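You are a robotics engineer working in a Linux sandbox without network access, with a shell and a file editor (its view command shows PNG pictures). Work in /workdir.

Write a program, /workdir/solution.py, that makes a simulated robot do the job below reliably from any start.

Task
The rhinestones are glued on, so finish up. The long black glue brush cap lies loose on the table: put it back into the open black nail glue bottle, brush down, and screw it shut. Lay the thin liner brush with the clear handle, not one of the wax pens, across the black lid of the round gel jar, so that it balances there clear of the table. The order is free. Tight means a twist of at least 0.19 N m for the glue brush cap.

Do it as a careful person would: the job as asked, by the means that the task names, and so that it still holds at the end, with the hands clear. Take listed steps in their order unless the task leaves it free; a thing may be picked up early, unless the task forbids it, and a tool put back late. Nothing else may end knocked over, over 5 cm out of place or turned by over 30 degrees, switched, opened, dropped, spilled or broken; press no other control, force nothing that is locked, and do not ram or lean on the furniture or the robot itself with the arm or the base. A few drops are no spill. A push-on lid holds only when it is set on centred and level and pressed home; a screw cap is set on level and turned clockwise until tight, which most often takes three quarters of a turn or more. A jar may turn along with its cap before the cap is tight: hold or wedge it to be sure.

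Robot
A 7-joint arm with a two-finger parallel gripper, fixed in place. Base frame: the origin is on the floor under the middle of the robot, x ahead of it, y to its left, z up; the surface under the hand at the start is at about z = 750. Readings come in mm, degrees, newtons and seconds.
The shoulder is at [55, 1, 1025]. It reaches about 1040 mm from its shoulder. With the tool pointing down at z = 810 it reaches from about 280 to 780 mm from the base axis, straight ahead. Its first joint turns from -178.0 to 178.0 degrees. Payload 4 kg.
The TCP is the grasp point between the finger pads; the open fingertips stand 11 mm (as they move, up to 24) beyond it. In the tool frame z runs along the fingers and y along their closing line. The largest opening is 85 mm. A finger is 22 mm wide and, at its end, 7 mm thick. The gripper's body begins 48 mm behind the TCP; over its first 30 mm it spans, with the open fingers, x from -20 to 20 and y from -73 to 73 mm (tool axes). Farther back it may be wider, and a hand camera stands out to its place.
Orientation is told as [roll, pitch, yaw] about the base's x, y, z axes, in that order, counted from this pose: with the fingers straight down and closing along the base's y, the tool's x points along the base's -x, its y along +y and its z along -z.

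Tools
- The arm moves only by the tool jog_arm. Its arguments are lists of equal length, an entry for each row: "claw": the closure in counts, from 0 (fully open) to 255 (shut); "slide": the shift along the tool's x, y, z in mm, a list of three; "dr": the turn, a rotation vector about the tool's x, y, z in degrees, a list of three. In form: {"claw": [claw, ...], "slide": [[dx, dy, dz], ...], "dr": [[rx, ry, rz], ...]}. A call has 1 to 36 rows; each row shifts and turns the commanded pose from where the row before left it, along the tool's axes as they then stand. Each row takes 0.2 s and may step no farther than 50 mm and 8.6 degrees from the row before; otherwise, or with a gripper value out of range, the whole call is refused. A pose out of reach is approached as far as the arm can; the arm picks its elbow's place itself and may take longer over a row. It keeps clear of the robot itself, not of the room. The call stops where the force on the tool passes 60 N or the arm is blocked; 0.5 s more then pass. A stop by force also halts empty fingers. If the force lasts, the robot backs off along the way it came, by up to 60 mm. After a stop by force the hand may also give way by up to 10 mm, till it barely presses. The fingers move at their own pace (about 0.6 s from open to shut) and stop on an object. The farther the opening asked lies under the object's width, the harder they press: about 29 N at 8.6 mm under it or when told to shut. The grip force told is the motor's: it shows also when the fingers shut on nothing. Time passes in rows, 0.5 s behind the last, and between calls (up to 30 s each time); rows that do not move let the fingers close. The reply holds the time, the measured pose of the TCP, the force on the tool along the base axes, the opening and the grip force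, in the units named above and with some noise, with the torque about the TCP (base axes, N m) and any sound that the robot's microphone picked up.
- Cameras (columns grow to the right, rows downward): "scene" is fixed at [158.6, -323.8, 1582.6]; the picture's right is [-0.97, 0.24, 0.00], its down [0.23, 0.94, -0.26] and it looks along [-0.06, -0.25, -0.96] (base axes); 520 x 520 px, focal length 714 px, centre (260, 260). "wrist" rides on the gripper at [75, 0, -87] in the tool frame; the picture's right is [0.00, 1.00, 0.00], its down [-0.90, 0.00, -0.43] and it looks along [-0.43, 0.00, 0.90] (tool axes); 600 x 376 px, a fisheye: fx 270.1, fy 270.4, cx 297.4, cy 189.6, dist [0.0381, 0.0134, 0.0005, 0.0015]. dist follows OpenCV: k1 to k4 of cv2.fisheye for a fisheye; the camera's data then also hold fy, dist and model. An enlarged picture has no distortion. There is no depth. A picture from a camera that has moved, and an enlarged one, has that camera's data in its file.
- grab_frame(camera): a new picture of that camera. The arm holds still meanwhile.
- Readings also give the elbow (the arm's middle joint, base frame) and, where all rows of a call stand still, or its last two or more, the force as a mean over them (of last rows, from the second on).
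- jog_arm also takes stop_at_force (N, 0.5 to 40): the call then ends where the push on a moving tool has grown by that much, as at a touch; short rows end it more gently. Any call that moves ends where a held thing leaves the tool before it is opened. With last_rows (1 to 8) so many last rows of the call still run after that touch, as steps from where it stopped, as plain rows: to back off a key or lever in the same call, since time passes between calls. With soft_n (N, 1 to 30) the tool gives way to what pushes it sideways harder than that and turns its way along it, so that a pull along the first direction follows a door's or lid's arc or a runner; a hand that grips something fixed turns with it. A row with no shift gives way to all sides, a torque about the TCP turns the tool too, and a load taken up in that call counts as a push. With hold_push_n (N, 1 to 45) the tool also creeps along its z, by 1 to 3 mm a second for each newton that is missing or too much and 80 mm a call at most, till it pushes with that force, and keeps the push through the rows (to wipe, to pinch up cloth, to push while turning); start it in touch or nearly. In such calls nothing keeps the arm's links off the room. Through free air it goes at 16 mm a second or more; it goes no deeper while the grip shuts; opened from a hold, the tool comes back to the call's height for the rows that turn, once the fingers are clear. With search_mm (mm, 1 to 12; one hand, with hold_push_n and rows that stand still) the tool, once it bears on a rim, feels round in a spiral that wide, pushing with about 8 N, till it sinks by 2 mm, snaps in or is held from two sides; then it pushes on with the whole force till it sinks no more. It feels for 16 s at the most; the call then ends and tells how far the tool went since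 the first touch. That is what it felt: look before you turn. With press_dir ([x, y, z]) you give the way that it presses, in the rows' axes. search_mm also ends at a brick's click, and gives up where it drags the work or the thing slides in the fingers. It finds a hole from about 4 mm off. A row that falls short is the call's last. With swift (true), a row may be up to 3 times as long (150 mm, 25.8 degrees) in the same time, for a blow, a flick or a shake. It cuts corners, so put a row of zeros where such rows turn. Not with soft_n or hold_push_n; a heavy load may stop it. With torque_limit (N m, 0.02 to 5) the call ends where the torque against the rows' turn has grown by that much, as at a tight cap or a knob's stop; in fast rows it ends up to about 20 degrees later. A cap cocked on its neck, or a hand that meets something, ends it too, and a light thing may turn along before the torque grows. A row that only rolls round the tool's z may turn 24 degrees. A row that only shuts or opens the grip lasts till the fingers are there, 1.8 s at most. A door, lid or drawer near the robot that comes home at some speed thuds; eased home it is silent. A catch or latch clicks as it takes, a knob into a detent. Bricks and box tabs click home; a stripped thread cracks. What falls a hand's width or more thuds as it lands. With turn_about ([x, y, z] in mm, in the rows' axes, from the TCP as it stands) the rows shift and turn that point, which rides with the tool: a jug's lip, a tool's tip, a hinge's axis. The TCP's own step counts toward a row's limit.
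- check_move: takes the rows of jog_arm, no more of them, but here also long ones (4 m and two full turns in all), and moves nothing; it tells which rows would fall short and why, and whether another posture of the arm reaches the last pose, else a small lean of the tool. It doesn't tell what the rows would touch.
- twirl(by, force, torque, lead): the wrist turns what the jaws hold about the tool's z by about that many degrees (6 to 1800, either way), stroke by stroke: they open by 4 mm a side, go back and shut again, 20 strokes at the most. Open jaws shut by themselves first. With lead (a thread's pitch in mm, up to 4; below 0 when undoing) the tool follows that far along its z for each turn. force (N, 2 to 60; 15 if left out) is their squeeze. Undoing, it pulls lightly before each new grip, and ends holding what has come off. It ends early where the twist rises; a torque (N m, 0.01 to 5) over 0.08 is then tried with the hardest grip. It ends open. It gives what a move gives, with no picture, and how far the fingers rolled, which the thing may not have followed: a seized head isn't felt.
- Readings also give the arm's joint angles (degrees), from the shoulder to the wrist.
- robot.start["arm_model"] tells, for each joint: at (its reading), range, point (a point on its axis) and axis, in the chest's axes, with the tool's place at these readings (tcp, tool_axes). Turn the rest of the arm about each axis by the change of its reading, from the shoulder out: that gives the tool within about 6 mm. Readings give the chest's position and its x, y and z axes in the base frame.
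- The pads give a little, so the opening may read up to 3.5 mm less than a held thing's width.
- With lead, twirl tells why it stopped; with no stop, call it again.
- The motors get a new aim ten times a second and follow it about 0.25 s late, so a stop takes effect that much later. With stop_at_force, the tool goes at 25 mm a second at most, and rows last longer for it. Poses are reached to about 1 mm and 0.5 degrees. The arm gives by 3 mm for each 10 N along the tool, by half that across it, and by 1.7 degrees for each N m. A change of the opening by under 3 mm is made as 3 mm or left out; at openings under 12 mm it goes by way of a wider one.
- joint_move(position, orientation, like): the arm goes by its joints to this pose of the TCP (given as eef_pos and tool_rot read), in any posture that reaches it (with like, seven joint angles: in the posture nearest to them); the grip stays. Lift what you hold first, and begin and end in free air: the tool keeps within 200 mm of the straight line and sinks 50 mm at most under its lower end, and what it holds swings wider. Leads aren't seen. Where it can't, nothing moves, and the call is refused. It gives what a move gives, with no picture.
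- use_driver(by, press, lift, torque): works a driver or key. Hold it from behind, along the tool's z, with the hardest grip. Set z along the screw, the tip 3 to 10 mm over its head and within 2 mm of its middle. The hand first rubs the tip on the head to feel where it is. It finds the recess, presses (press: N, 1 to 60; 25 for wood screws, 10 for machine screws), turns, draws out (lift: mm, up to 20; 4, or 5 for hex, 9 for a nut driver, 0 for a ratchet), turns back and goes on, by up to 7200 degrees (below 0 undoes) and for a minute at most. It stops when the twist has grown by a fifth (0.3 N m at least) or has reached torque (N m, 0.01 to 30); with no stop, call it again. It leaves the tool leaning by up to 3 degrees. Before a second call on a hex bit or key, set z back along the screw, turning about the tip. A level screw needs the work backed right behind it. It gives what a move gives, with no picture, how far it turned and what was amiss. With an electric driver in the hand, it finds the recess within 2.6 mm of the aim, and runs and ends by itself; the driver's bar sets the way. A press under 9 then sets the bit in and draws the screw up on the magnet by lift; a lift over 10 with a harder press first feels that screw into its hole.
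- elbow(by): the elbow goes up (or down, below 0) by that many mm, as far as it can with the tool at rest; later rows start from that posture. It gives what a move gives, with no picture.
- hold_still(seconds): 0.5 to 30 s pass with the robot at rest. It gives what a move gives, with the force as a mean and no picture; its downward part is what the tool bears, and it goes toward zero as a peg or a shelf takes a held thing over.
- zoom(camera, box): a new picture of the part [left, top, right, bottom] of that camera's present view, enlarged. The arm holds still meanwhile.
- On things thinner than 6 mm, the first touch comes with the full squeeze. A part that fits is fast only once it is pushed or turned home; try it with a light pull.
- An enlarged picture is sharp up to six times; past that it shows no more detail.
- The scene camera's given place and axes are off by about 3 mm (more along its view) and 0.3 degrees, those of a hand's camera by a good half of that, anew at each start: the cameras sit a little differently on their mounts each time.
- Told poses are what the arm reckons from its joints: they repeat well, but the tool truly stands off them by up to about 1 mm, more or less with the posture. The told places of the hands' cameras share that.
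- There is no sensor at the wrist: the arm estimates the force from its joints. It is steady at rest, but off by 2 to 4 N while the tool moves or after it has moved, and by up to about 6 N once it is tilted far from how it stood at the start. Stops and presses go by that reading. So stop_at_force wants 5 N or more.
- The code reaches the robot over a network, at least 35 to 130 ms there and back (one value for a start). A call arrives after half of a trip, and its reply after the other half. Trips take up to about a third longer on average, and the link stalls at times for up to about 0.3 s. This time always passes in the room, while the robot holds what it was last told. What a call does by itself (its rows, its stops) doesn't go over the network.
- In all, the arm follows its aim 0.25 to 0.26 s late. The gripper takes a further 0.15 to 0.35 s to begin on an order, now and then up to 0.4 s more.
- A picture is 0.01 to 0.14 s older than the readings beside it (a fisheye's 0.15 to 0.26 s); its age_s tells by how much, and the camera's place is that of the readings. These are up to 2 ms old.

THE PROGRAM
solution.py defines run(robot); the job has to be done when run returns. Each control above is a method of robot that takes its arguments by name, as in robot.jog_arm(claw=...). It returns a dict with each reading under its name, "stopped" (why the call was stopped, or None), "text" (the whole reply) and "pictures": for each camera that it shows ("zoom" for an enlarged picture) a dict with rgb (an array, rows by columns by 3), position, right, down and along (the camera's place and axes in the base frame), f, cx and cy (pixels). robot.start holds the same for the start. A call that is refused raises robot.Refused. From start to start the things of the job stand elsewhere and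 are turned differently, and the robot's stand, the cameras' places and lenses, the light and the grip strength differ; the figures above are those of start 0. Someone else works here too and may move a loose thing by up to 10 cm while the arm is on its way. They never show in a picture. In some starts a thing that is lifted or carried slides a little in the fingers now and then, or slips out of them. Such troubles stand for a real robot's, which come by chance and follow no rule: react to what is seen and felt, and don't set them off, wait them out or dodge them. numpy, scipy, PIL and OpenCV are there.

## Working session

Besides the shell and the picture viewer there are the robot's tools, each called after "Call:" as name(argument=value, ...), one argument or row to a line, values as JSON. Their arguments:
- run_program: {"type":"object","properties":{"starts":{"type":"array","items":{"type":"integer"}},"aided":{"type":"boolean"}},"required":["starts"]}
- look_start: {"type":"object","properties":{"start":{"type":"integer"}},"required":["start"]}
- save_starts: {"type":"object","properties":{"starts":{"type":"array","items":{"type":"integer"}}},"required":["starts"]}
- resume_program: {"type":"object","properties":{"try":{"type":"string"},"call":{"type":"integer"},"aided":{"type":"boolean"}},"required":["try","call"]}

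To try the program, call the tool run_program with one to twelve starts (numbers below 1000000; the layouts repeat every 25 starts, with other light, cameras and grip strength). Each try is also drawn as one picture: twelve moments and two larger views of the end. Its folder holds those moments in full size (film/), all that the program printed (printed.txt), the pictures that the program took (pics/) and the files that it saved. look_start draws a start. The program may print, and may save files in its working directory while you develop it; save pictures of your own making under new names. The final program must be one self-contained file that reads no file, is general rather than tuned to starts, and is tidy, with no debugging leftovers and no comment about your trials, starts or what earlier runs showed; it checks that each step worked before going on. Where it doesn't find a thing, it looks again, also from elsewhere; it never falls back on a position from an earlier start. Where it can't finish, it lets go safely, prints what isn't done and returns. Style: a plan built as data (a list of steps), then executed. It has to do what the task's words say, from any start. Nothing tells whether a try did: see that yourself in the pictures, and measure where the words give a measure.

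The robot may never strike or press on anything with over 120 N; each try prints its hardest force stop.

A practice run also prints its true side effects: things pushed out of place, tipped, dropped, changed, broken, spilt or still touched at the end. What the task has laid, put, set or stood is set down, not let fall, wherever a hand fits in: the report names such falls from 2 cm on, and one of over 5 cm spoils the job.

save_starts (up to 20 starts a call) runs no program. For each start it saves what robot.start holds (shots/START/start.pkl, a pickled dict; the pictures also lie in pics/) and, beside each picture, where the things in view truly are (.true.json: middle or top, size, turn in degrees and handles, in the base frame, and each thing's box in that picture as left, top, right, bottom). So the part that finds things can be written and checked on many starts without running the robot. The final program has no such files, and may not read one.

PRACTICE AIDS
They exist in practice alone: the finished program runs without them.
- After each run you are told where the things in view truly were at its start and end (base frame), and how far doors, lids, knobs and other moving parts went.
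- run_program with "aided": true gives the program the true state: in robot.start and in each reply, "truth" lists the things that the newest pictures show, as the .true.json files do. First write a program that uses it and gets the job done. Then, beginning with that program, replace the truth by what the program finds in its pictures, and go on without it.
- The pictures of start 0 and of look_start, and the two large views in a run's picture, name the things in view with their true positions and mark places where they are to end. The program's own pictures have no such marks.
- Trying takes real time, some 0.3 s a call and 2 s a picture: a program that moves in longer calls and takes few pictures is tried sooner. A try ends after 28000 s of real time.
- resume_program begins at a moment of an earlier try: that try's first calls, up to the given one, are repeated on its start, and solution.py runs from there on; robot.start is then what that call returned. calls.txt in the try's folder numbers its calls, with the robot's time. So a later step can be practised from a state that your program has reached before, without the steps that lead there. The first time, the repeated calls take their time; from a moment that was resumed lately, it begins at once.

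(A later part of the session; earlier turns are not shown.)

Call:
run_program(
  starts=[3011,3012,3013,3014,3015,3016,3017,3018,3019,3020,3021,3022],
)

```text
start 3011: the program ran to its end; ended at 339 s after 189 calls; force stops 0; side effects: none; picture: runs/045_start3011/film.png
truly, at the start (base frame, mm): nail glue bottle middle [290.0, -578.0, 778.0], turned -19.0 degrees; liner brush middle [125.0, -504.0, 755.0], turned -4.0 degrees; gel jar lid middle [66.0, -646.0, 789.0], turned 0.0 degrees; direction slider middle [-190.0, -503.0, 825.0], slid to 0.0 (shut 0.0, open 14.0); primer brush cap middle [25.0, -533.0, 787.0], turned 8.0 degrees; drill power switch middle [-182.0, -543.0, 822.0], turned to -13.0 degrees (shut -13.0, open 13.0); primer bottle middle [25.0, -533.0, 774.0], turned 8.0 degrees; cotton swab middle [21.0, -486.0, 752.0], turned 102.0 degrees; blue wax pen middle [6.0, -533.0, 756.0], turned 97.0 degrees; speed dial middle [-241.0, -542.0, 826.0], turned to 0.0 degrees (shut 0.0, open 270.0); nail drill control box middle [-220.0, -525.0, 785.0], turned 0.0 degrees; builder gel jar middle [66.0, -646.0, 770.0], turned 0.0 degrees; coiled cord middle [111.0, -405.0, 678.0]; glue brush cap middle [230.0, -567.0, 759.0], turned 0.0 degrees; pearl wax pen middle [299.0, -480.0, 755.0], turned -67.0 degrees; gel curing lamp middle [-230.0, -825.0, 800.0], turned 0.0 degrees
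truly, at the end (base frame, mm): nail glue bottle middle [291.0, -578.0, 778.0], turned 41.0 degrees; liner brush middle [72.0, -645.0, 800.0], turned -4.0 degrees; gel jar lid middle [66.0, -646.0, 789.0], turned 0.0 degrees; primer brush cap middle [25.0, -533.0, 787.0], turned 8.0 degrees; builder gel jar middle [66.0, -646.0, 770.0], turned 0.0 degrees; primer bottle middle [25.0, -533.0, 774.0], turned 8.0 degrees; blue wax pen middle [6.0, -533.0, 756.0], turned 97.0 degrees; cotton swab middle [21.0, -486.0, 752.0], turned 102.0 degrees; quilted arm rest middle [166.0, -792.0, 772.0]; drill power switch middle [-182.0, -543.0, 822.0], turned to -13.0 degrees (shut -13.0, open 13.0); glue brush cap middle [291.0, -578.0, 803.0], turned 105.0 degrees; direction slider middle [-190.0, -503.0, 825.0], slid to 0.0 (shut 0.0, open 14.0); speed dial middle [-241.0, -542.0, 826.0], turned to 0.0 degrees (shut 0.0, open 270.0); nail drill control box middle [-220.0, -525.0, 785.0], turned 0.0 degrees; gel curing lamp middle [-230.0, -825.0, 800.0], turned 0.0 degrees; pearl wax pen middle [299.0, -480.0, 755.0], turned -67.0 degrees
truly, parts that move: direction slider slides from 0 (shut) to 14 (open) mm: 0 at the start, 0 to 0 on the way, 0 at the end; drill power switch turns from -13 (shut) to 13 (open) degrees: -13 at the start, -13 to -13 on the way, -13 at the end; speed dial turns from 0 (shut) to 270 (open) degrees: 0 at the start, 0 to 0 on the way, 0 at the end; dust collector switch turns from -13 (shut) to 13 (open) degrees: -13 at the start, -13 to -13 on the way, -13 at the end; sanding band turns from 0 (shut) to 360 (open) degrees: -0 at the start, -0 to -0 on the way, -0 at the end
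Done.

start 3012: the program ran to its end; ended at 317 s after 185 calls; force stops 0; side effects: none; picture: runs/045_start3012/film.png
truly, at the start (base frame, mm): nail glue bottle middle [144.0, -532.0, 778.0], turned 4.0 degrees; liner brush middle [31.0, -574.0, 755.0], turned -67.0 degrees; gel jar lid middle [16.0, -646.0, 789.0], turned 0.0 degrees; direction slider middle [-240.0, -503.0, 825.0], slid to 0.0 (shut 0.0, open 14.0); drill power switch middle [-232.0, -543.0, 822.0], turned to -13.0 degrees (shut -13.0, open 13.0); primer brush cap middle [-25.0, -533.0, 787.0], turned 8.0 degrees; speed dial middle [-291.0, -542.0, 826.0], turned to 0.0 degrees (shut 0.0, open 270.0); cotton swab middle [-29.0, -486.0, 752.0], turned 102.0 degrees; primer bottle middle [-25.0, -533.0, 774.0], turned 8.0 degrees; nail drill control box middle [-270.0, -525.0, 785.0], turned 0.0 degrees; blue wax pen middle [-44.0, -533.0, 756.0], turned 97.0 degrees; builder gel jar middle [16.0, -646.0, 770.0], turned 0.0 degrees; coiled cord middle [61.0, -405.0, 678.0]; glue brush cap middle [180.0, -567.0, 759.0], turned 0.0 degrees
truly, at the end (base frame, mm): nail glue bottle middle [143.0, -533.0, 778.0], turned 64.0 degrees; liner brush middle [21.0, -647.0, 800.0], turned -7.0 degrees; gel jar lid middle [16.0, -646.0, 789.0], turned 0.0 degrees; primer brush cap middle [-25.0, -533.0, 787.0], turned 8.0 degrees; builder gel jar middle [16.0, -646.0, 770.0], turned 0.0 degrees; primer bottle middle [-25.0, -533.0, 774.0], turned 8.0 degrees; blue wax pen middle [-44.0, -533.0, 756.0], turned 97.0 degrees; glue brush cap middle [143.0, -533.0, 803.0], turned 37.0 degrees; cotton swab middle [-29.0, -486.0, 752.0], turned 102.0 degrees; quilted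 arm rest middle [116.0, -792.0, 772.0]; drill power switch middle [-232.0, -543.0, 822.0], turned to -13.0 degrees (shut -13.0, open 13.0); direction slider middle [-240.0, -503.0, 825.0], slid to 0.0 (shut 0.0, open 14.0); nail drill control box middle [-270.0, -525.0, 785.0], turned 0.0 degrees; gel curing lamp middle [-280.0, -825.0, 800.0], turned 0.0 degrees; pearl wax pen middle [249.0, -480.0, 755.0], turned -67.0 degrees; coiled cord middle [61.0, -405.0, 678.0]
truly, parts that move: direction slider slides from 0 (shut) to 14 (open) mm: 0 at the start, 0 to 0 on the way, 0 at the end; drill power switch turns from -13 (shut) to 13 (open) degrees: -13 at the start, -13 to -13 on the way, -13 at the end; speed dial turns from 0 (shut) to 270 (open) degrees: 0 at the start, 0 to 0 on the way, 0 at the end; sanding band turns from 0 (shut) to 360 (open) degrees: -0 at the start, -0 to -0 on the way, -0 at the end
Done.

start 3013: the program ran to its end; ended at 342 s after 204 calls; force stops 0; side effects: none; picture: runs/045_start3013/film.png
truly, at the start (base frame, mm): nail glue bottle middle [341.0, -596.0, 778.0], turned 35.0 degrees; liner brush middle [131.0, -524.0, 755.0], turned -67.0 degrees; gel jar lid middle [116.0, -596.0, 789.0], turned 0.0 degrees; pearl wax pen middle [349.0, -430.0, 755.0], turned -67.0 degrees; nail drill handpiece middle [547.0, -415.0, 766.0], turned 0.0 degrees; handpiece cradle middle [550.0, -415.0, 761.0], turned 0.0 degrees; glue brush cap middle [280.0, -517.0, 759.0], turned 0.0 degrees; sanding band middle [631.0, -415.0, 766.0], turned to -0.0 degrees (shut 0.0, open 360.0); paper towel middle [460.0, -619.0, 751.0], its own corners [[531.0, -656.0, 750.0], [531.0, -656.0, 751.0], [427.0,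 -691.0, 751.0], [427.0, -691.0, 750.0]], 53% lying open; coiled cord middle [161.0, -355.0, 678.0]; primer brush cap middle [75.0, -483.0, 787.0], turned 8.0 degrees; cotton swab middle [592.0, -578.0, 752.0], turned 14.0 degrees; cotton swab middle [71.0, -436.0, 752.0], turned 102.0 degrees; cherry polish bottle middle [685.0, -515.0, 774.0], turned -14.0 degrees; primer bottle middle [75.0, -483.0, 774.0], turned 8.0 degrees; cotton swab middle [600.0, -598.0, 752.0], turned -5.0 degrees
truly, at the end (base frame, mm): nail glue bottle middle [338.0, -601.0, 778.0], turned 95.0 degrees; liner brush middle [120.0, -597.0, 800.0], turned -7.0 degrees; gel jar lid middle [116.0, -596.0, 789.0], turned 0.0 degrees; primer brush cap middle [75.0, -483.0, 787.0], turned 8.0 degrees; builder gel jar middle [116.0, -596.0, 770.0], turned 0.0 degrees; primer bottle middle [75.0, -483.0, 774.0], turned 8.0 degrees; blue wax pen middle [56.0, -483.0, 756.0], turned 97.0 degrees; cotton swab middle [71.0, -436.0, 752.0], turned 102.0 degrees; quilted arm rest middle [216.0, -742.0, 772.0]; drill power switch middle [-132.0, -493.0, 822.0], turned to -13.0 degrees (shut -13.0, open 13.0); glue brush cap middle [338.0, -601.0, 803.0], turned 113.0 degrees; direction slider middle [-140.0, -453.0, 825.0], slid to 0.0 (shut 0.0, open 14.0); speed dial middle [-191.0, -492.0, 826.0], turned to 0.0 degrees (shut 0.0, open 270.0); nail drill control box middle [-170.0, -475.0, 785.0], turned 0.0 degrees; gel curing lamp middle [-180.0, -775.0, 800.0], turned 0.0 degrees; pearl wax pen middle [349.0, -430.0, 755.0], turned -67.0 degrees
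truly, parts that move: sanding band turns from 0 (shut) to 360 (open) degrees: -0 at the start, -0 to -0 on the way, -0 at the end; direction slider slides from 0 (shut) to 14 (open) mm: 0 at the start, 0 to 0 on the way, 0 at the end; drill power switch turns from -13 (shut) to 13 (open) degrees: -13 at the start, -13 to -13 on the way, -13 at the end; speed dial turns from 0 (shut) to 270 (open) degrees: 0 at the start, 0 to 0 on the way, 0 at the end; dust collector switch turns from -13 (shut) to 13 (open) degrees: -13 at the start, -13 to -13 on the way, -13 at the end; ninety second button slides from 0 (shut) to 2 (open) mm: -0 at the start, -0 to -0 on the way, -0 at the end
Done.

start 3014: the program ran to its end; ended at 325 s after 188 calls; force stops 0; side effects: none; picture: runs/045_start3014/film.png
truly, at the start (base frame, mm): nail glue bottle middle [193.0, -541.0, 778.0], turned 166.0 degrees; liner brush middle [253.0, -694.0, 755.0], turned 5.0 degrees; gel jar lid middle [66.0, -696.0, 789.0], turned 0.0 degrees; pearl wax pen middle [299.0, -530.0, 755.0], turned -67.0 degrees; glue brush cap middle [230.0, -617.0, 759.0], turned 0.0 degrees; primer brush cap middle [25.0, -583.0, 787.0], turned 8.0 degrees; coiled cord middle [111.0, -455.0, 678.0]; nail drill handpiece middle [497.0, -515.0, 766.0], turned 0.0 degrees; cotton swab middle [21.0, -536.0, 752.0], turned 102.0 degrees; handpiece cradle middle [500.0, -515.0, 761.0], turned 0.0 degrees; primer bottle middle [25.0, -583.0, 774.0], turned 8.0 degrees; blue wax pen middle [6.0, -583.0, 756.0], turned 97.0 degrees; builder gel jar middle [66.0, -696.0, 770.0], turned 0.0 degrees
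truly, at the end (base frame, mm): nail glue bottle middle [190.0, -548.0, 778.0], turned -131.0 degrees; liner brush middle [69.0, -696.0, 800.0], turned -10.0 degrees; gel jar lid middle [66.0, -696.0, 789.0], turned 0.0 degrees; primer brush cap middle [25.0, -583.0, 787.0], turned 8.0 degrees; builder gel jar middle [66.0, -696.0, 770.0], turned 0.0 degrees; primer bottle middle [25.0, -583.0, 774.0], turned 8.0 degrees; blue wax pen middle [6.0, -583.0, 756.0], turned 97.0 degrees; glue brush cap middle [190.0, -548.0, 803.0], turned 53.0 degrees; cotton swab middle [21.0, -536.0, 752.0], turned 102.0 degrees; drill power switch middle [-182.0, -593.0, 822.0], turned to -13.0 degrees (shut -13.0, open 13.0); quilted arm rest middle [166.0, -842.0, 772.0]; direction slider middle [-190.0, -553.0, 825.0], slid to 0.0 (shut 0.0, open 14.0); nail drill control box middle [-220.0, -575.0, 785.0], turned 0.0 degrees; gel curing lamp middle [-230.0, -875.0, 800.0], turned 0.0 degrees; pearl wax pen middle [299.0, -530.0, 755.0], turned -67.0 degrees; coiled cord middle [111.0, -455.0, 678.0]
truly, parts that move: direction slider slides from 0 (shut) to 14 (open) mm: 0 at the start, 0 to 0 on the way, 0 at the end; drill power switch turns from -13 (shut) to 13 (open) degrees: -13 at the start, -13 to -13 on the way, -13 at the end; speed dial turns from 0 (shut) to 270 (open) degrees: 0 at the start, 0 to 0 on the way, 0 at the end; dust collector switch turns from -13 (shut) to 13 (open) degrees: -13 at the start, -13 to -13 on the way, -13 at the end; sanding band turns from 0 (shut) to 360 (open) degrees: -0 at the start, -0 to -0 on the way, -0 at the end
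Done.

start 3015: the program ran to its end; ended at 337 s after 188 calls; force stops 0; side effects: none; picture: runs/045_start3015/film.png
truly, at the start (base frame, mm): nail glue bottle middle [323.0, -400.0, 778.0], turned 147.0 degrees; liner brush middle [477.0, -288.0, 755.0], turned -100.0 degrees; gel jar lid middle [503.0, -410.0, 789.0], turned 45.0 degrees; primer brush cap middle [394.0, -360.0, 787.0], turned 53.0 degrees; primer bottle middle [394.0, -360.0, 774.0], turned 53.0 degrees; blue wax pen middle [381.0, -373.0, 756.0], turned 142.0 degrees; builder gel jar middle [503.0, -410.0, 770.0], turned 45.0 degrees; cotton swab middle [358.0, -329.0, 752.0], turned 147.0 degrees; glue brush cap middle [564.0, -239.0, 759.0], turned 45.0 degrees; drill power switch middle [255.0, -513.0, 822.0], turned to -13.0 degrees (shut -13.0, open 13.0); direction slider middle [221.0, -490.0, 825.0], slid to 0.0 (shut 0.0, open 14.0); pearl wax pen middle [551.0, -128.0, 755.0], turned -22.0 degrees; quilted arm rest middle [677.0, -443.0, 772.0]; coiled cord middle [365.0, -208.0, 678.0]; speed dial middle [212.0, -554.0, 826.0], turned to 0.0 degrees (shut 0.0, open 270.0); nail drill control box middle [216.0, -527.0, 785.0], turned 45.0 degrees
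truly, at the end (base frame, mm): nail glue bottle middle [324.0, -402.0, 778.0], turned -150.0 degrees; liner brush middle [499.0, -413.0, 800.0], turned -144.0 degrees; gel jar lid middle [503.0, -410.0, 789.0], turned 45.0 degrees; primer brush cap middle [394.0, -360.0, 787.0], turned 53.0 degrees; builder gel jar middle [503.0, -410.0, 770.0], turned 45.0 degrees; glue brush cap middle [324.0, -402.0, 803.0], turned 142.0 degrees; primer bottle middle [394.0, -360.0, 774.0], turned 53.0 degrees; blue wax pen middle [381.0, -373.0, 756.0], turned 142.0 degrees; cotton swab middle [358.0, -329.0, 752.0], turned 147.0 degrees; quilted arm rest middle [677.0, -443.0, 772.0]; drill power switch middle [255.0, -513.0, 822.0], turned to -13.0 degrees (shut -13.0, open 13.0); direction slider middle [221.0, -490.0, 825.0], slid to 0.0 (shut 0.0, open 14.0); speed dial middle [212.0, -554.0, 826.0], turned to 0.0 degrees (shut 0.0, open 270.0); nail drill control box middle [216.0, -527.0, 785.0], turned 45.0 degrees; gel curing lamp middle [421.0, -746.0, 800.0], turned 45.0 degrees; pearl wax pen middle [551.0, -128.0, 755.0], turned -22.0 degrees
truly, parts that move: drill power switch turns from -13 (shut) to 13 (open) degrees: -13 at the start, -13 to -13 on the way, -13 at the end; direction slider slides from 0 (shut) to 14 (open) mm: 0 at the start, 0 to 0 on the way, 0 at the end; speed dial turns from 0 (shut) to 270 (open) degrees: 0 at the start, 0 to 0 on the way, 0 at the end; ninety second button slides from 0 (shut) to 2 (open) mm: -0 at the start, -0 to -0 on the way, -0 at the end; sixty second button slides from 0 (shut) to 2 (open) mm: -0 at the start, -0 to -0 on the way, -0 at the end; thirty second button slides from 0 (shut) to 2 (open) mm: -0 at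 the start, -0 to -0 on the way, -0 at the end; sanding band turns from 0 (shut) to 360 (open) degrees: -0 at the start, -0 to -0 on the way, -0 at the end
Done.

start 3016: the program ran to its end; ended at 329 s after 190 calls; force stops 0; side effects: none; picture: runs/045_start3016/film.png
truly, at the start (base frame, mm): nail glue bottle middle [13.0, -596.0, 778.0], turned 92.0 degrees; liner brush middle [131.0, -574.0, 755.0], turned -67.0 degrees; gel jar lid middle [116.0, -646.0, 789.0], turned 0.0 degrees; direction slider middle [-140.0, -503.0, 825.0], slid to 0.0 (shut 0.0, open 14.0); speed dial middle [-191.0, -542.0, 826.0], turned to 0.0 degrees (shut 0.0, open 270.0); drill power switch middle [-132.0, -543.0, 822.0], turned to -13.0 degrees (shut -13.0, open 13.0); nail drill control box middle [-170.0, -525.0, 785.0], turned 0.0 degrees; primer brush cap middle [75.0, -533.0, 787.0], turned 8.0 degrees; nail drill control box cord middle [-450.0, -513.0, 761.0]; blue wax pen middle [56.0, -533.0, 756.0], turned 97.0 degrees; cotton swab middle [71.0, -486.0, 752.0], turned 102.0 degrees; primer bottle middle [75.0, -533.0, 774.0], turned 8.0 degrees; dust collector switch middle [-385.0, -750.0, 827.0], turned to -13.0 degrees (shut -13.0, open 13.0); gel curing lamp cord middle [-439.0, -697.0, 761.0]
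truly, at the end (base frame, mm): nail glue bottle middle [10.0, -598.0, 778.0], turned 155.0 degrees; liner brush middle [120.0, -646.0, 800.0], turned -8.0 degrees; gel jar lid middle [116.0, -646.0, 789.0], turned 0.0 degrees; glue brush cap middle [10.0, -598.0, 803.0], turned 96.0 degrees; primer brush cap middle [75.0, -533.0, 787.0], turned 8.0 degrees; builder gel jar middle [116.0, -646.0, 770.0], turned 0.0 degrees; primer bottle middle [75.0, -533.0, 774.0], turned 8.0 degrees; blue wax pen middle [56.0, -533.0, 756.0], turned 97.0 degrees; cotton swab middle [71.0, -486.0, 752.0], turned 102.0 degrees; quilted arm rest middle [216.0, -792.0, 772.0]; drill power switch middle [-132.0, -543.0, 822.0], turned to -13.0 degrees (shut -13.0, open 13.0); direction slider middle [-140.0, -503.0, 825.0], slid to 0.0 (shut 0.0, open 14.0); nail drill control box middle [-170.0, -525.0, 785.0], turned 0.0 degrees; gel curing lamp middle [-180.0, -825.0, 800.0], turned 0.0 degrees; pearl wax pen middle [349.0, -480.0, 755.0], turned -67.0 degrees; coiled cord middle [161.0, -405.0, 678.0]
truly, parts that move: direction slider slides from 0 (shut) to 14 (open) mm: 0 at the start, 0 to 0 on the way, 0 at the end; speed dial turns from 0 (shut) to 270 (open) degrees: 0 at the start, 0 to 0 on the way, 0 at the end; drill power switch turns from -13 (shut) to 13 (open) degrees: -13 at the start, -13 to -13 on the way, -13 at the end; dust collector switch turns from -13 (shut) to 13 (open) degrees: -13 at the start, -13 to -13 on the way, -13 at the end; ninety second button slides from 0 (shut) to 2 (open) mm: -0 at the start, -0 to -0 on the way, -0 at the end; sixty second button slides from 0 (shut) to 2 (open) mm: -0 at the start, -0 to -0 on the way, -0 at the end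; thirty second button slides from 0 (shut) to 2 (open) mm: -0 at the start, -0 to -0 on the way, -0 at the end; sanding band turns from 0 (shut) to 360 (open) degrees: -0 at the start, -0 to -0 on the way, -0 at the end
Done.

start 3017: the program ran to its end; ended at 357 s after 209 calls; force stops 0; side effects: none; picture: runs/045_start3017/film.png
truly, at the start (base frame, mm): nail glue bottle middle [367.0, -444.0, 778.0], turned -4.0 degrees; liner brush middle [81.0, -524.0, 755.0], turned -67.0 degrees; gel jar lid middle [66.0, -596.0, 789.0], turned 0.0 degrees; pearl wax pen middle [299.0, -430.0, 755.0], turned -67.0 degrees; glue brush cap middle [230.0, -517.0, 759.0], turned 0.0 degrees; nail drill handpiece middle [497.0, -415.0, 766.0], turned 0.0 degrees; primer brush cap middle [25.0, -483.0, 787.0], turned 8.0 degrees; handpiece cradle middle [500.0, -415.0, 761.0], turned 0.0 degrees; primer bottle middle [25.0, -483.0, 774.0], turned 8.0 degrees; cotton swab middle [21.0, -436.0, 752.0], turned 102.0 degrees; coiled cord middle [111.0, -355.0, 678.0]; blue wax pen middle [6.0, -483.0, 756.0], turned 97.0 degrees; paper towel middle [410.0, -619.0, 751.0], its own corners [[481.0, -656.0, 750.0], [481.0, -656.0, 751.0], [377.0, -691.0, 751.0], [377.0, -691.0, 750.0]], 53% lying open; builder gel jar middle [66.0, -596.0, 770.0], turned 0.0 degrees; cherry brush cap middle [635.0, -515.0, 789.0], turned -14.0 degrees; quilted arm rest middle [166.0, -742.0, 772.0]
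truly, at the end (base frame, mm): nail glue bottle middle [367.0, -444.0, 778.0], turned 59.0 degrees; liner brush middle [69.0, -596.0, 800.0], turned -7.0 degrees; gel jar lid middle [66.0, -596.0, 789.0], turned 0.0 degrees; primer brush cap middle [25.0, -483.0, 787.0], turned 8.0 degrees; builder gel jar middle [66.0, -596.0, 770.0], turned 0.0 degrees; primer bottle middle [25.0, -483.0, 774.0], turned 8.0 degrees; blue wax pen middle [6.0, -483.0, 756.0], turned 97.0 degrees; cotton swab middle [21.0, -436.0, 752.0], turned 102.0 degrees; quilted arm rest middle [166.0, -742.0, 772.0]; drill power switch middle [-182.0, -493.0, 822.0], turned to -13.0 degrees (shut -13.0, open 13.0); direction slider middle [-190.0, -453.0, 825.0], slid to 0.0 (shut 0.0, open 14.0); speed dial middle [-241.0, -492.0, 826.0], turned to 0.0 degrees (shut 0.0, open 270.0); nail drill control box middle [-220.0, -475.0, 785.0], turned 0.0 degrees; gel curing lamp middle [-230.0, -775.0, 800.0], turned 0.0 degrees; pearl wax pen middle [299.0, -430.0, 755.0], turned -67.0 degrees; coiled cord middle [111.0, -355.0, 678.0]
truly, parts that move: direction slider slides from 0 (shut) to 14 (open) mm: 0 at the start, 0 to 0 on the way, 0 at the end; drill power switch turns from -13 (shut) to 13 (open) degrees: -13 at the start, -13 to -13 on the way, -13 at the end; speed dial turns from 0 (shut) to 270 (open) degrees: 0 at the start, 0 to 0 on the way, 0 at the end; sanding band turns from 0 (shut) to 360 (open) degrees: -0 at the start, -0 to -0 on the way, -0 at the end
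Done.

start 3018: the program ran to its end; ended at 330 s after 186 calls; force stops 0; side effects: none; picture: runs/045_start3018/film.png
truly, at the start (base frame, mm): nail glue bottle middle [602.0, -217.0, 778.0], turned 114.0 degrees; liner brush middle [375.0, -455.0, 755.0], turned 127.0 degrees; gel jar lid middle [503.0, -410.0, 789.0], turned 45.0 degrees; pearl wax pen middle [551.0, -128.0, 755.0], turned -22.0 degrees; primer brush cap middle [394.0, -360.0, 787.0], turned 53.0 degrees; glue brush cap middle [564.0, -239.0, 759.0], turned 45.0 degrees; primer bottle middle [394.0, -360.0, 774.0], turned 53.0 degrees; cotton swab middle [358.0, -329.0, 752.0], turned 147.0 degrees; coiled cord middle [365.0, -208.0, 678.0]; blue wax pen middle [381.0, -373.0, 756.0], turned 142.0 degrees; nail drill handpiece middle [680.0, 22.0, 766.0], turned 45.0 degrees; handpiece cradle middle [682.0, 25.0, 761.0], turned 45.0 degrees; builder gel jar middle [503.0, -410.0, 770.0], turned 45.0 degrees; paper towel middle [763.0, -183.0, 751.0], its own corners [[839.0, -159.0, 750.0], [839.0, -159.0, 751.0], [791.0, -258.0, 751.0], [791.0, -258.0, 750.0]], 53% lying open
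truly, at the end (base frame, mm): nail glue bottle middle [603.0, -219.0, 778.0], turned 175.0 degrees; liner brush middle [506.0, -408.0, 800.0], turned 36.0 degrees; gel jar lid middle [503.0, -410.0, 789.0], turned 45.0 degrees; primer brush cap middle [394.0, -360.0, 787.0], turned 53.0 degrees; builder gel jar middle [503.0, -410.0, 770.0], turned 45.0 degrees; primer bottle middle [394.0, -360.0, 774.0], turned 53.0 degrees; blue wax pen middle [381.0, -373.0, 756.0], turned 142.0 degrees; cotton swab middle [358.0, -329.0, 752.0], turned 147.0 degrees; quilted arm rest middle [677.0, -443.0, 772.0]; drill power switch middle [255.0, -513.0, 822.0], turned to -13.0 degrees (shut -13.0, open 13.0); glue brush cap middle [603.0, -219.0, 803.0], turned 174.0 degrees; direction slider middle [221.0, -490.0, 825.0], slid to 0.0 (shut 0.0, open 14.0); speed dial middle [212.0, -554.0, 826.0], turned to 0.0 degrees (shut 0.0, open 270.0); nail drill control box middle [216.0, -527.0, 785.0], turned 45.0 degrees; gel curing lamp middle [421.0, -746.0, 800.0], turned 45.0 degrees; pearl wax pen middle [551.0, -128.0, 755.0], turned -22.0 degrees
truly, parts that move: direction slider slides from 0 (shut) to 14 (open) mm: 0 at the start, 0 to 0 on the way, 0 at the end; drill power switch turns from -13 (shut) to 13 (open) degrees: -13 at the start, -13 to -13 on the way, -13 at the end; speed dial turns from 0 (shut) to 270 (open) degrees: 0 at the start, 0 to 0 on the way, 0 at the end; ninety second button slides from 0 (shut) to 2 (open) mm: -0 at the start, -0 to -0 on the way, -0 at the end; sanding band turns from 0 (shut) to 360 (open) degrees: -0 at the start, -0 to -0 on the way, -0 at the end
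Done.

start 3019: the program ran to its end; ended at 379 s after 222 calls; force stops 0; side effects: none; picture: runs/045_start3019/film.png
truly, at the start (base frame, mm): nail glue bottle middle [194.0, -645.0, 778.0], turned -15.0 degrees; liner brush middle [77.0, -580.0, 755.0], turned -100.0 degrees; gel jar lid middle [16.0, -646.0, 789.0], turned 0.0 degrees; primer brush cap middle [-25.0, -533.0, 787.0], turned 8.0 degrees; primer bottle middle [-25.0, -533.0, 774.0], turned 8.0 degrees; cotton swab middle [-29.0, -486.0, 752.0], turned 102.0 degrees; blue wax pen middle [-44.0, -533.0, 756.0], turned 97.0 degrees; glue brush cap middle [180.0, -567.0, 759.0], turned 0.0 degrees; pearl wax pen middle [249.0, -480.0, 755.0], turned -67.0 degrees; builder gel jar middle [16.0, -646.0, 770.0], turned 0.0 degrees; coiled cord middle [61.0, -405.0, 678.0]; direction slider middle [-240.0, -503.0, 825.0], slid to 0.0 (shut 0.0, open 14.0); drill power switch middle [-232.0, -543.0, 822.0], turned to -13.0 degrees (shut -13.0, open 13.0); speed dial middle [-291.0, -542.0, 826.0], turned to 0.0 degrees (shut 0.0, open 270.0); nail drill control box middle [-270.0, -525.0, 785.0], turned 0.0 degrees; quilted arm rest middle [116.0, -792.0, 772.0]
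truly, at the end (base frame, mm): nail glue bottle middle [192.0, -647.0, 778.0], turned 32.0 degrees; liner brush middle [10.0, -645.0, 800.0], turned 169.0 degrees; gel jar lid middle [16.0, -646.0, 789.0], turned 0.0 degrees; primer brush cap middle [-25.0, -533.0, 787.0], turned 8.0 degrees; builder gel jar middle [16.0, -646.0, 770.0], turned 0.0 degrees; primer bottle middle [-25.0, -533.0, 774.0], turned 8.0 degrees; blue wax pen middle [-44.0, -533.0, 756.0], turned 97.0 degrees; glue brush cap middle [192.0, -647.0, 803.0], turned 68.0 degrees; cotton swab middle [-29.0, -486.0, 752.0], turned 102.0 degrees; quilted arm rest middle [116.0, -792.0, 772.0]; drill power switch middle [-232.0, -543.0, 822.0], turned to -13.0 degrees (shut -13.0, open 13.0); direction slider middle [-240.0, -503.0, 825.0], slid to 0.0 (shut 0.0, open 14.0); speed dial middle [-291.0, -542.0, 826.0], turned to 0.0 degrees (shut 0.0, open 270.0); nail drill control box middle [-270.0, -525.0, 785.0], turned 0.0 degrees; ninety second button middle [-240.0, -880.0, 850.0], slid to -0.0 (shut 0.0, open 2.0); gel curing lamp middle [-280.0, -825.0, 800.0], turned 0.0 degrees
truly, parts that move: direction slider slides from 0 (shut) to 14 (open) mm: 0 at the start, 0 to 0 on the way, 0 at the end; drill power switch turns from -13 (shut) to 13 (open) degrees: -13 at the start, -13 to -13 on the way, -13 at the end; speed dial turns from 0 (shut) to 270 (open) degrees: 0 at the start, 0 to 0 on the way, 0 at the end; ninety second button slides from 0 (shut) to 2 (open) mm: -0 at the start, -0 to -0 on the way, -0 at the end; sixty second button slides from 0 (shut) to 2 (open) mm: -0 at the start, -0 to -0 on the way, -0 at the end; sanding band turns from 0 (shut) to 360 (open) degrees: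 -0 at the start, -0 to -0 on the way, -0 at the end
Done.

start 3020: the program ran to its end; ended at 332 s after 191 calls; force stops 0; side effects: none; picture: runs/045_start3020/film.png
truly, at the start (base frame, mm): nail glue bottle middle [422.0, -537.0, 778.0], turned 139.0 degrees; liner brush middle [219.0, -499.0, 755.0], turned 179.0 degrees; gel jar lid middle [116.0, -646.0, 789.0], turned 0.0 degrees; primer brush cap middle [75.0, -533.0, 787.0], turned 8.0 degrees; primer bottle middle [75.0, -533.0, 774.0], turned 8.0 degrees; cotton swab middle [71.0, -486.0, 752.0], turned 102.0 degrees; blue wax pen middle [56.0, -533.0, 756.0], turned 97.0 degrees; builder gel jar middle [116.0, -646.0, 770.0], turned 0.0 degrees; glue brush cap middle [280.0, -567.0, 759.0], turned 0.0 degrees; direction slider middle [-140.0, -503.0, 825.0], slid to 0.0 (shut 0.0, open 14.0); pearl wax pen middle [349.0, -480.0, 755.0], turned -67.0 degrees; drill power switch middle [-132.0, -543.0, 822.0], turned to -13.0 degrees (shut -13.0, open 13.0); coiled cord middle [161.0, -405.0, 678.0]; speed dial middle [-191.0, -542.0, 826.0], turned to 0.0 degrees (shut 0.0, open 270.0); nail drill control box middle [-170.0, -525.0, 785.0], turned 0.0 degrees
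truly, at the end (base frame, mm): nail glue bottle middle [420.0, -541.0, 778.0], turned -161.0 degrees; liner brush middle [112.0, -646.0, 800.0], turned 178.0 degrees; gel jar lid middle [116.0, -645.0, 789.0], turned 0.0 degrees; primer brush cap middle [75.0, -533.0, 787.0], turned 8.0 degrees; builder gel jar middle [116.0, -645.0, 770.0], turned 0.0 degrees; primer bottle middle [75.0, -533.0, 774.0], turned 8.0 degrees; blue wax pen middle [56.0, -533.0, 756.0], turned 97.0 degrees; cotton swab middle [71.0, -486.0, 752.0], turned 102.0 degrees; quilted arm rest middle [216.0, -792.0, 772.0]; drill power switch middle [-132.0, -543.0, 822.0], turned to -13.0 degrees (shut -13.0, open 13.0); direction slider middle [-140.0, -503.0, 825.0], slid to 0.0 (shut 0.0, open 14.0); speed dial middle [-191.0, -542.0, 826.0], turned to 0.0 degrees (shut 0.0, open 270.0); nail drill control box middle [-170.0, -525.0, 785.0], turned 0.0 degrees; gel curing lamp middle [-180.0, -825.0, 800.0], turned 0.0 degrees; pearl wax pen middle [349.0, -480.0, 755.0], turned -67.0 degrees; coiled cord middle [161.0, -405.0, 678.0]
truly, parts that move: direction slider slides from 0 (shut) to 14 (open) mm: 0 at the start, 0 to 0 on the way, 0 at the end; drill power switch turns from -13 (shut) to 13 (open) degrees: -13 at the start, -13 to -13 on the way, -13 at the end; speed dial turns from 0 (shut) to 270 (open) degrees: 0 at the start, 0 to 0 on the way, 0 at the end; dust collector switch turns from -13 (shut) to 13 (open) degrees: -13 at the start, -13 to -13 on the way, -13 at the end; sanding band turns from 0 (shut) to 360 (open) degrees: -0 at the start, -0 to -0 on the way, -0 at the end
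Done.

start 3021: the program ran to its end; ended at 411 s after 241 calls; force stops 0; side effects: none; picture: runs/045_start3021/film.png
truly, at the start (base frame, mm): nail glue bottle middle [189.0, -615.0, 778.0], turned -89.0 degrees; liner brush middle [81.0, -574.0, 755.0], turned -67.0 degrees; gel jar lid middle [66.0, -646.0, 789.0], turned 0.0 degrees; pearl wax pen middle [299.0, -480.0, 755.0], turned -67.0 degrees; glue brush cap middle [230.0, -567.0, 759.0], turned 0.0 degrees; primer brush cap middle [25.0, -533.0, 787.0], turned 8.0 degrees; primer bottle middle [25.0, -533.0, 774.0], turned 8.0 degrees; cotton swab middle [21.0, -486.0, 752.0], turned 102.0 degrees; blue wax pen middle [6.0, -533.0, 756.0], turned 97.0 degrees; coiled cord middle [111.0, -405.0, 678.0]; builder gel jar middle [66.0, -646.0, 770.0], turned 0.0 degrees; nail drill handpiece middle [497.0, -465.0, 766.0], turned 0.0 degrees; handpiece cradle middle [500.0, -465.0, 761.0], turned 0.0 degrees; paper towel middle [410.0, -669.0, 751.0], its own corners [[481.0, -706.0, 750.0], [481.0, -706.0, 751.0], [377.0, -741.0, 751.0], [377.0, -741.0, 750.0]], 53% lying open; quilted arm rest middle [166.0, -792.0, 772.0]; cotton swab middle [542.0, -628.0, 752.0], turned 14.0 degrees
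truly, at the end (base frame, mm): nail glue bottle middle [168.0, -606.0, 778.0], turned -28.0 degrees; liner brush middle [70.0, -647.0, 800.0], turned -7.0 degrees; gel jar lid middle [66.0, -646.0, 789.0], turned 0.0 degrees; primer brush cap middle [25.0, -533.0, 787.0], turned 8.0 degrees; glue brush cap middle [168.0, -606.0, 803.0], turned 59.0 degrees; builder gel jar middle [66.0, -646.0, 770.0], turned 0.0 degrees; primer bottle middle [25.0, -533.0, 774.0], turned 8.0 degrees; blue wax pen middle [6.0, -533.0, 756.0], turned 97.0 degrees; cotton swab middle [21.0, -486.0, 752.0], turned 102.0 degrees; quilted arm rest middle [166.0, -792.0, 772.0]; drill power switch middle [-182.0, -543.0, 822.0], turned to -13.0 degrees (shut -13.0, open 13.0); direction slider middle [-190.0, -503.0, 825.0], slid to 0.0 (shut 0.0, open 14.0); nail drill control box middle [-220.0, -525.0, 785.0], turned 0.0 degrees; gel curing lamp middle [-230.0, -825.0, 800.0], turned 0.0 degrees; pearl wax pen middle [299.0, -480.0, 755.0], turned -67.0 degrees; coiled cord middle [111.0, -405.0, 678.0]
truly, parts that move: drill power switch turns from -13 (shut) to 13 (open) degrees: -13 at the start, -13 to -13 on the way, -13 at the end; direction slider slides from 0 (shut) to 14 (open) mm: 0 at the start, 0 to 0 on the way, 0 at the end; speed dial turns from 0 (shut) to 270 (open) degrees: 0 at the start, 0 to 0 on the way, 0 at the end; dust collector switch turns from -13 (shut) to 13 (open) degrees: -13 at the start, -13 to -13 on the way, -13 at the end; sanding band turns from 0 (shut) to 360 (open) degrees: -0 at the start, -0 to -0 on the way, -0 at the end
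Done.

start 3022: the program ran to its end; ended at 365 s after 226 calls; force stops 0; side effects: none; picture: runs/045_start3022/film.png
truly, at the start (base frame, mm): nail glue bottle middle [267.0, -583.0, 778.0], turned -125.0 degrees; liner brush middle [79.0, -488.0, 755.0], turned 143.0 degrees; gel jar lid middle [16.0, -596.0, 789.0], turned 0.0 degrees; nail drill handpiece middle [447.0, -415.0, 766.0], turned 0.0 degrees; handpiece cradle middle [450.0, -415.0, 761.0], turned 0.0 degrees; sanding band middle [531.0, -415.0, 766.0], turned to -0.0 degrees (shut 0.0, open 360.0); cherry brush cap middle [585.0, -515.0, 789.0], turned -14.0 degrees; pearl wax pen middle [249.0, -430.0, 755.0], turned -67.0 degrees; rose brush cap middle [635.0, -523.0, 789.0], turned -6.0 degrees; cherry polish bottle middle [585.0, -515.0, 774.0], turned -14.0 degrees; milk brush cap middle [685.0, -515.0, 789.0], turned 2.0 degrees
truly, at the end (base frame, mm): nail glue bottle middle [269.0, -585.0, 778.0], turned -66.0 degrees; liner brush middle [11.0, -595.0, 800.0], turned 173.0 degrees; gel jar lid middle [16.0, -596.0, 789.0], turned 0.0 degrees; primer brush cap middle [-25.0, -483.0, 787.0], turned 8.0 degrees; builder gel jar middle [16.0, -596.0, 770.0], turned 0.0 degrees; primer bottle middle [-25.0, -483.0, 774.0], turned 8.0 degrees; blue wax pen middle [-44.0, -483.0, 756.0], turned 97.0 degrees; cotton swab middle [-29.0, -436.0, 752.0], turned 102.0 degrees; quilted arm rest middle [116.0, -742.0, 772.0]; drill power switch middle [-232.0, -493.0, 822.0], turned to -13.0 degrees (shut -13.0, open 13.0); direction slider middle [-240.0, -453.0, 825.0], slid to 0.0 (shut 0.0, open 14.0); glue brush cap middle [269.0, -585.0, 803.0], turned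 148.0 degrees; speed dial middle [-291.0, -492.0, 826.0], turned to 0.0 degrees (shut 0.0, open 270.0); nail drill control box middle [-270.0, -475.0, 785.0], turned 0.0 degrees; gel curing lamp middle [-280.0, -775.0, 800.0], turned 0.0 degrees; pearl wax pen middle [249.0, -430.0, 755.0], turned -67.0 degrees
truly, parts that move: sanding band turns from 0 (shut) to 360 (open) degrees: -0 at the start, -0 to -0 on the way, -0 at the end; drill power switch turns from -13 (shut) to 13 (open) degrees: -13 at the start, -13 to -13 on the way, -13 at the end; direction slider slides from 0 (shut) to 14 (open) mm: 0 at the start, 0 to 0 on the way, 0 at the end; speed dial turns from 0 (shut) to 270 (open) degrees: 0 at the start, 0 to 0 on the way, 0 at the end
Done.
```

```bash
cd /workdir && md5sum solution.py dev/final_candidate.py && wc -l solution.py && ls runs | tail -15
```

```text
7c8c0bb6b8a9510f978e0b0cd0b92029  solution.py
7c8c0bb6b8a9510f978e0b0cd0b92029  dev/final_candidate.py
1380 solution.py
044_start86
044_start87
044_start88
045_start3011
045_start3012
045_start3013
045_start3014
045_start3015
045_start3016
045_start3017
045_start3018
045_start3019
045_start3020
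045_start3021
045_start3022
```

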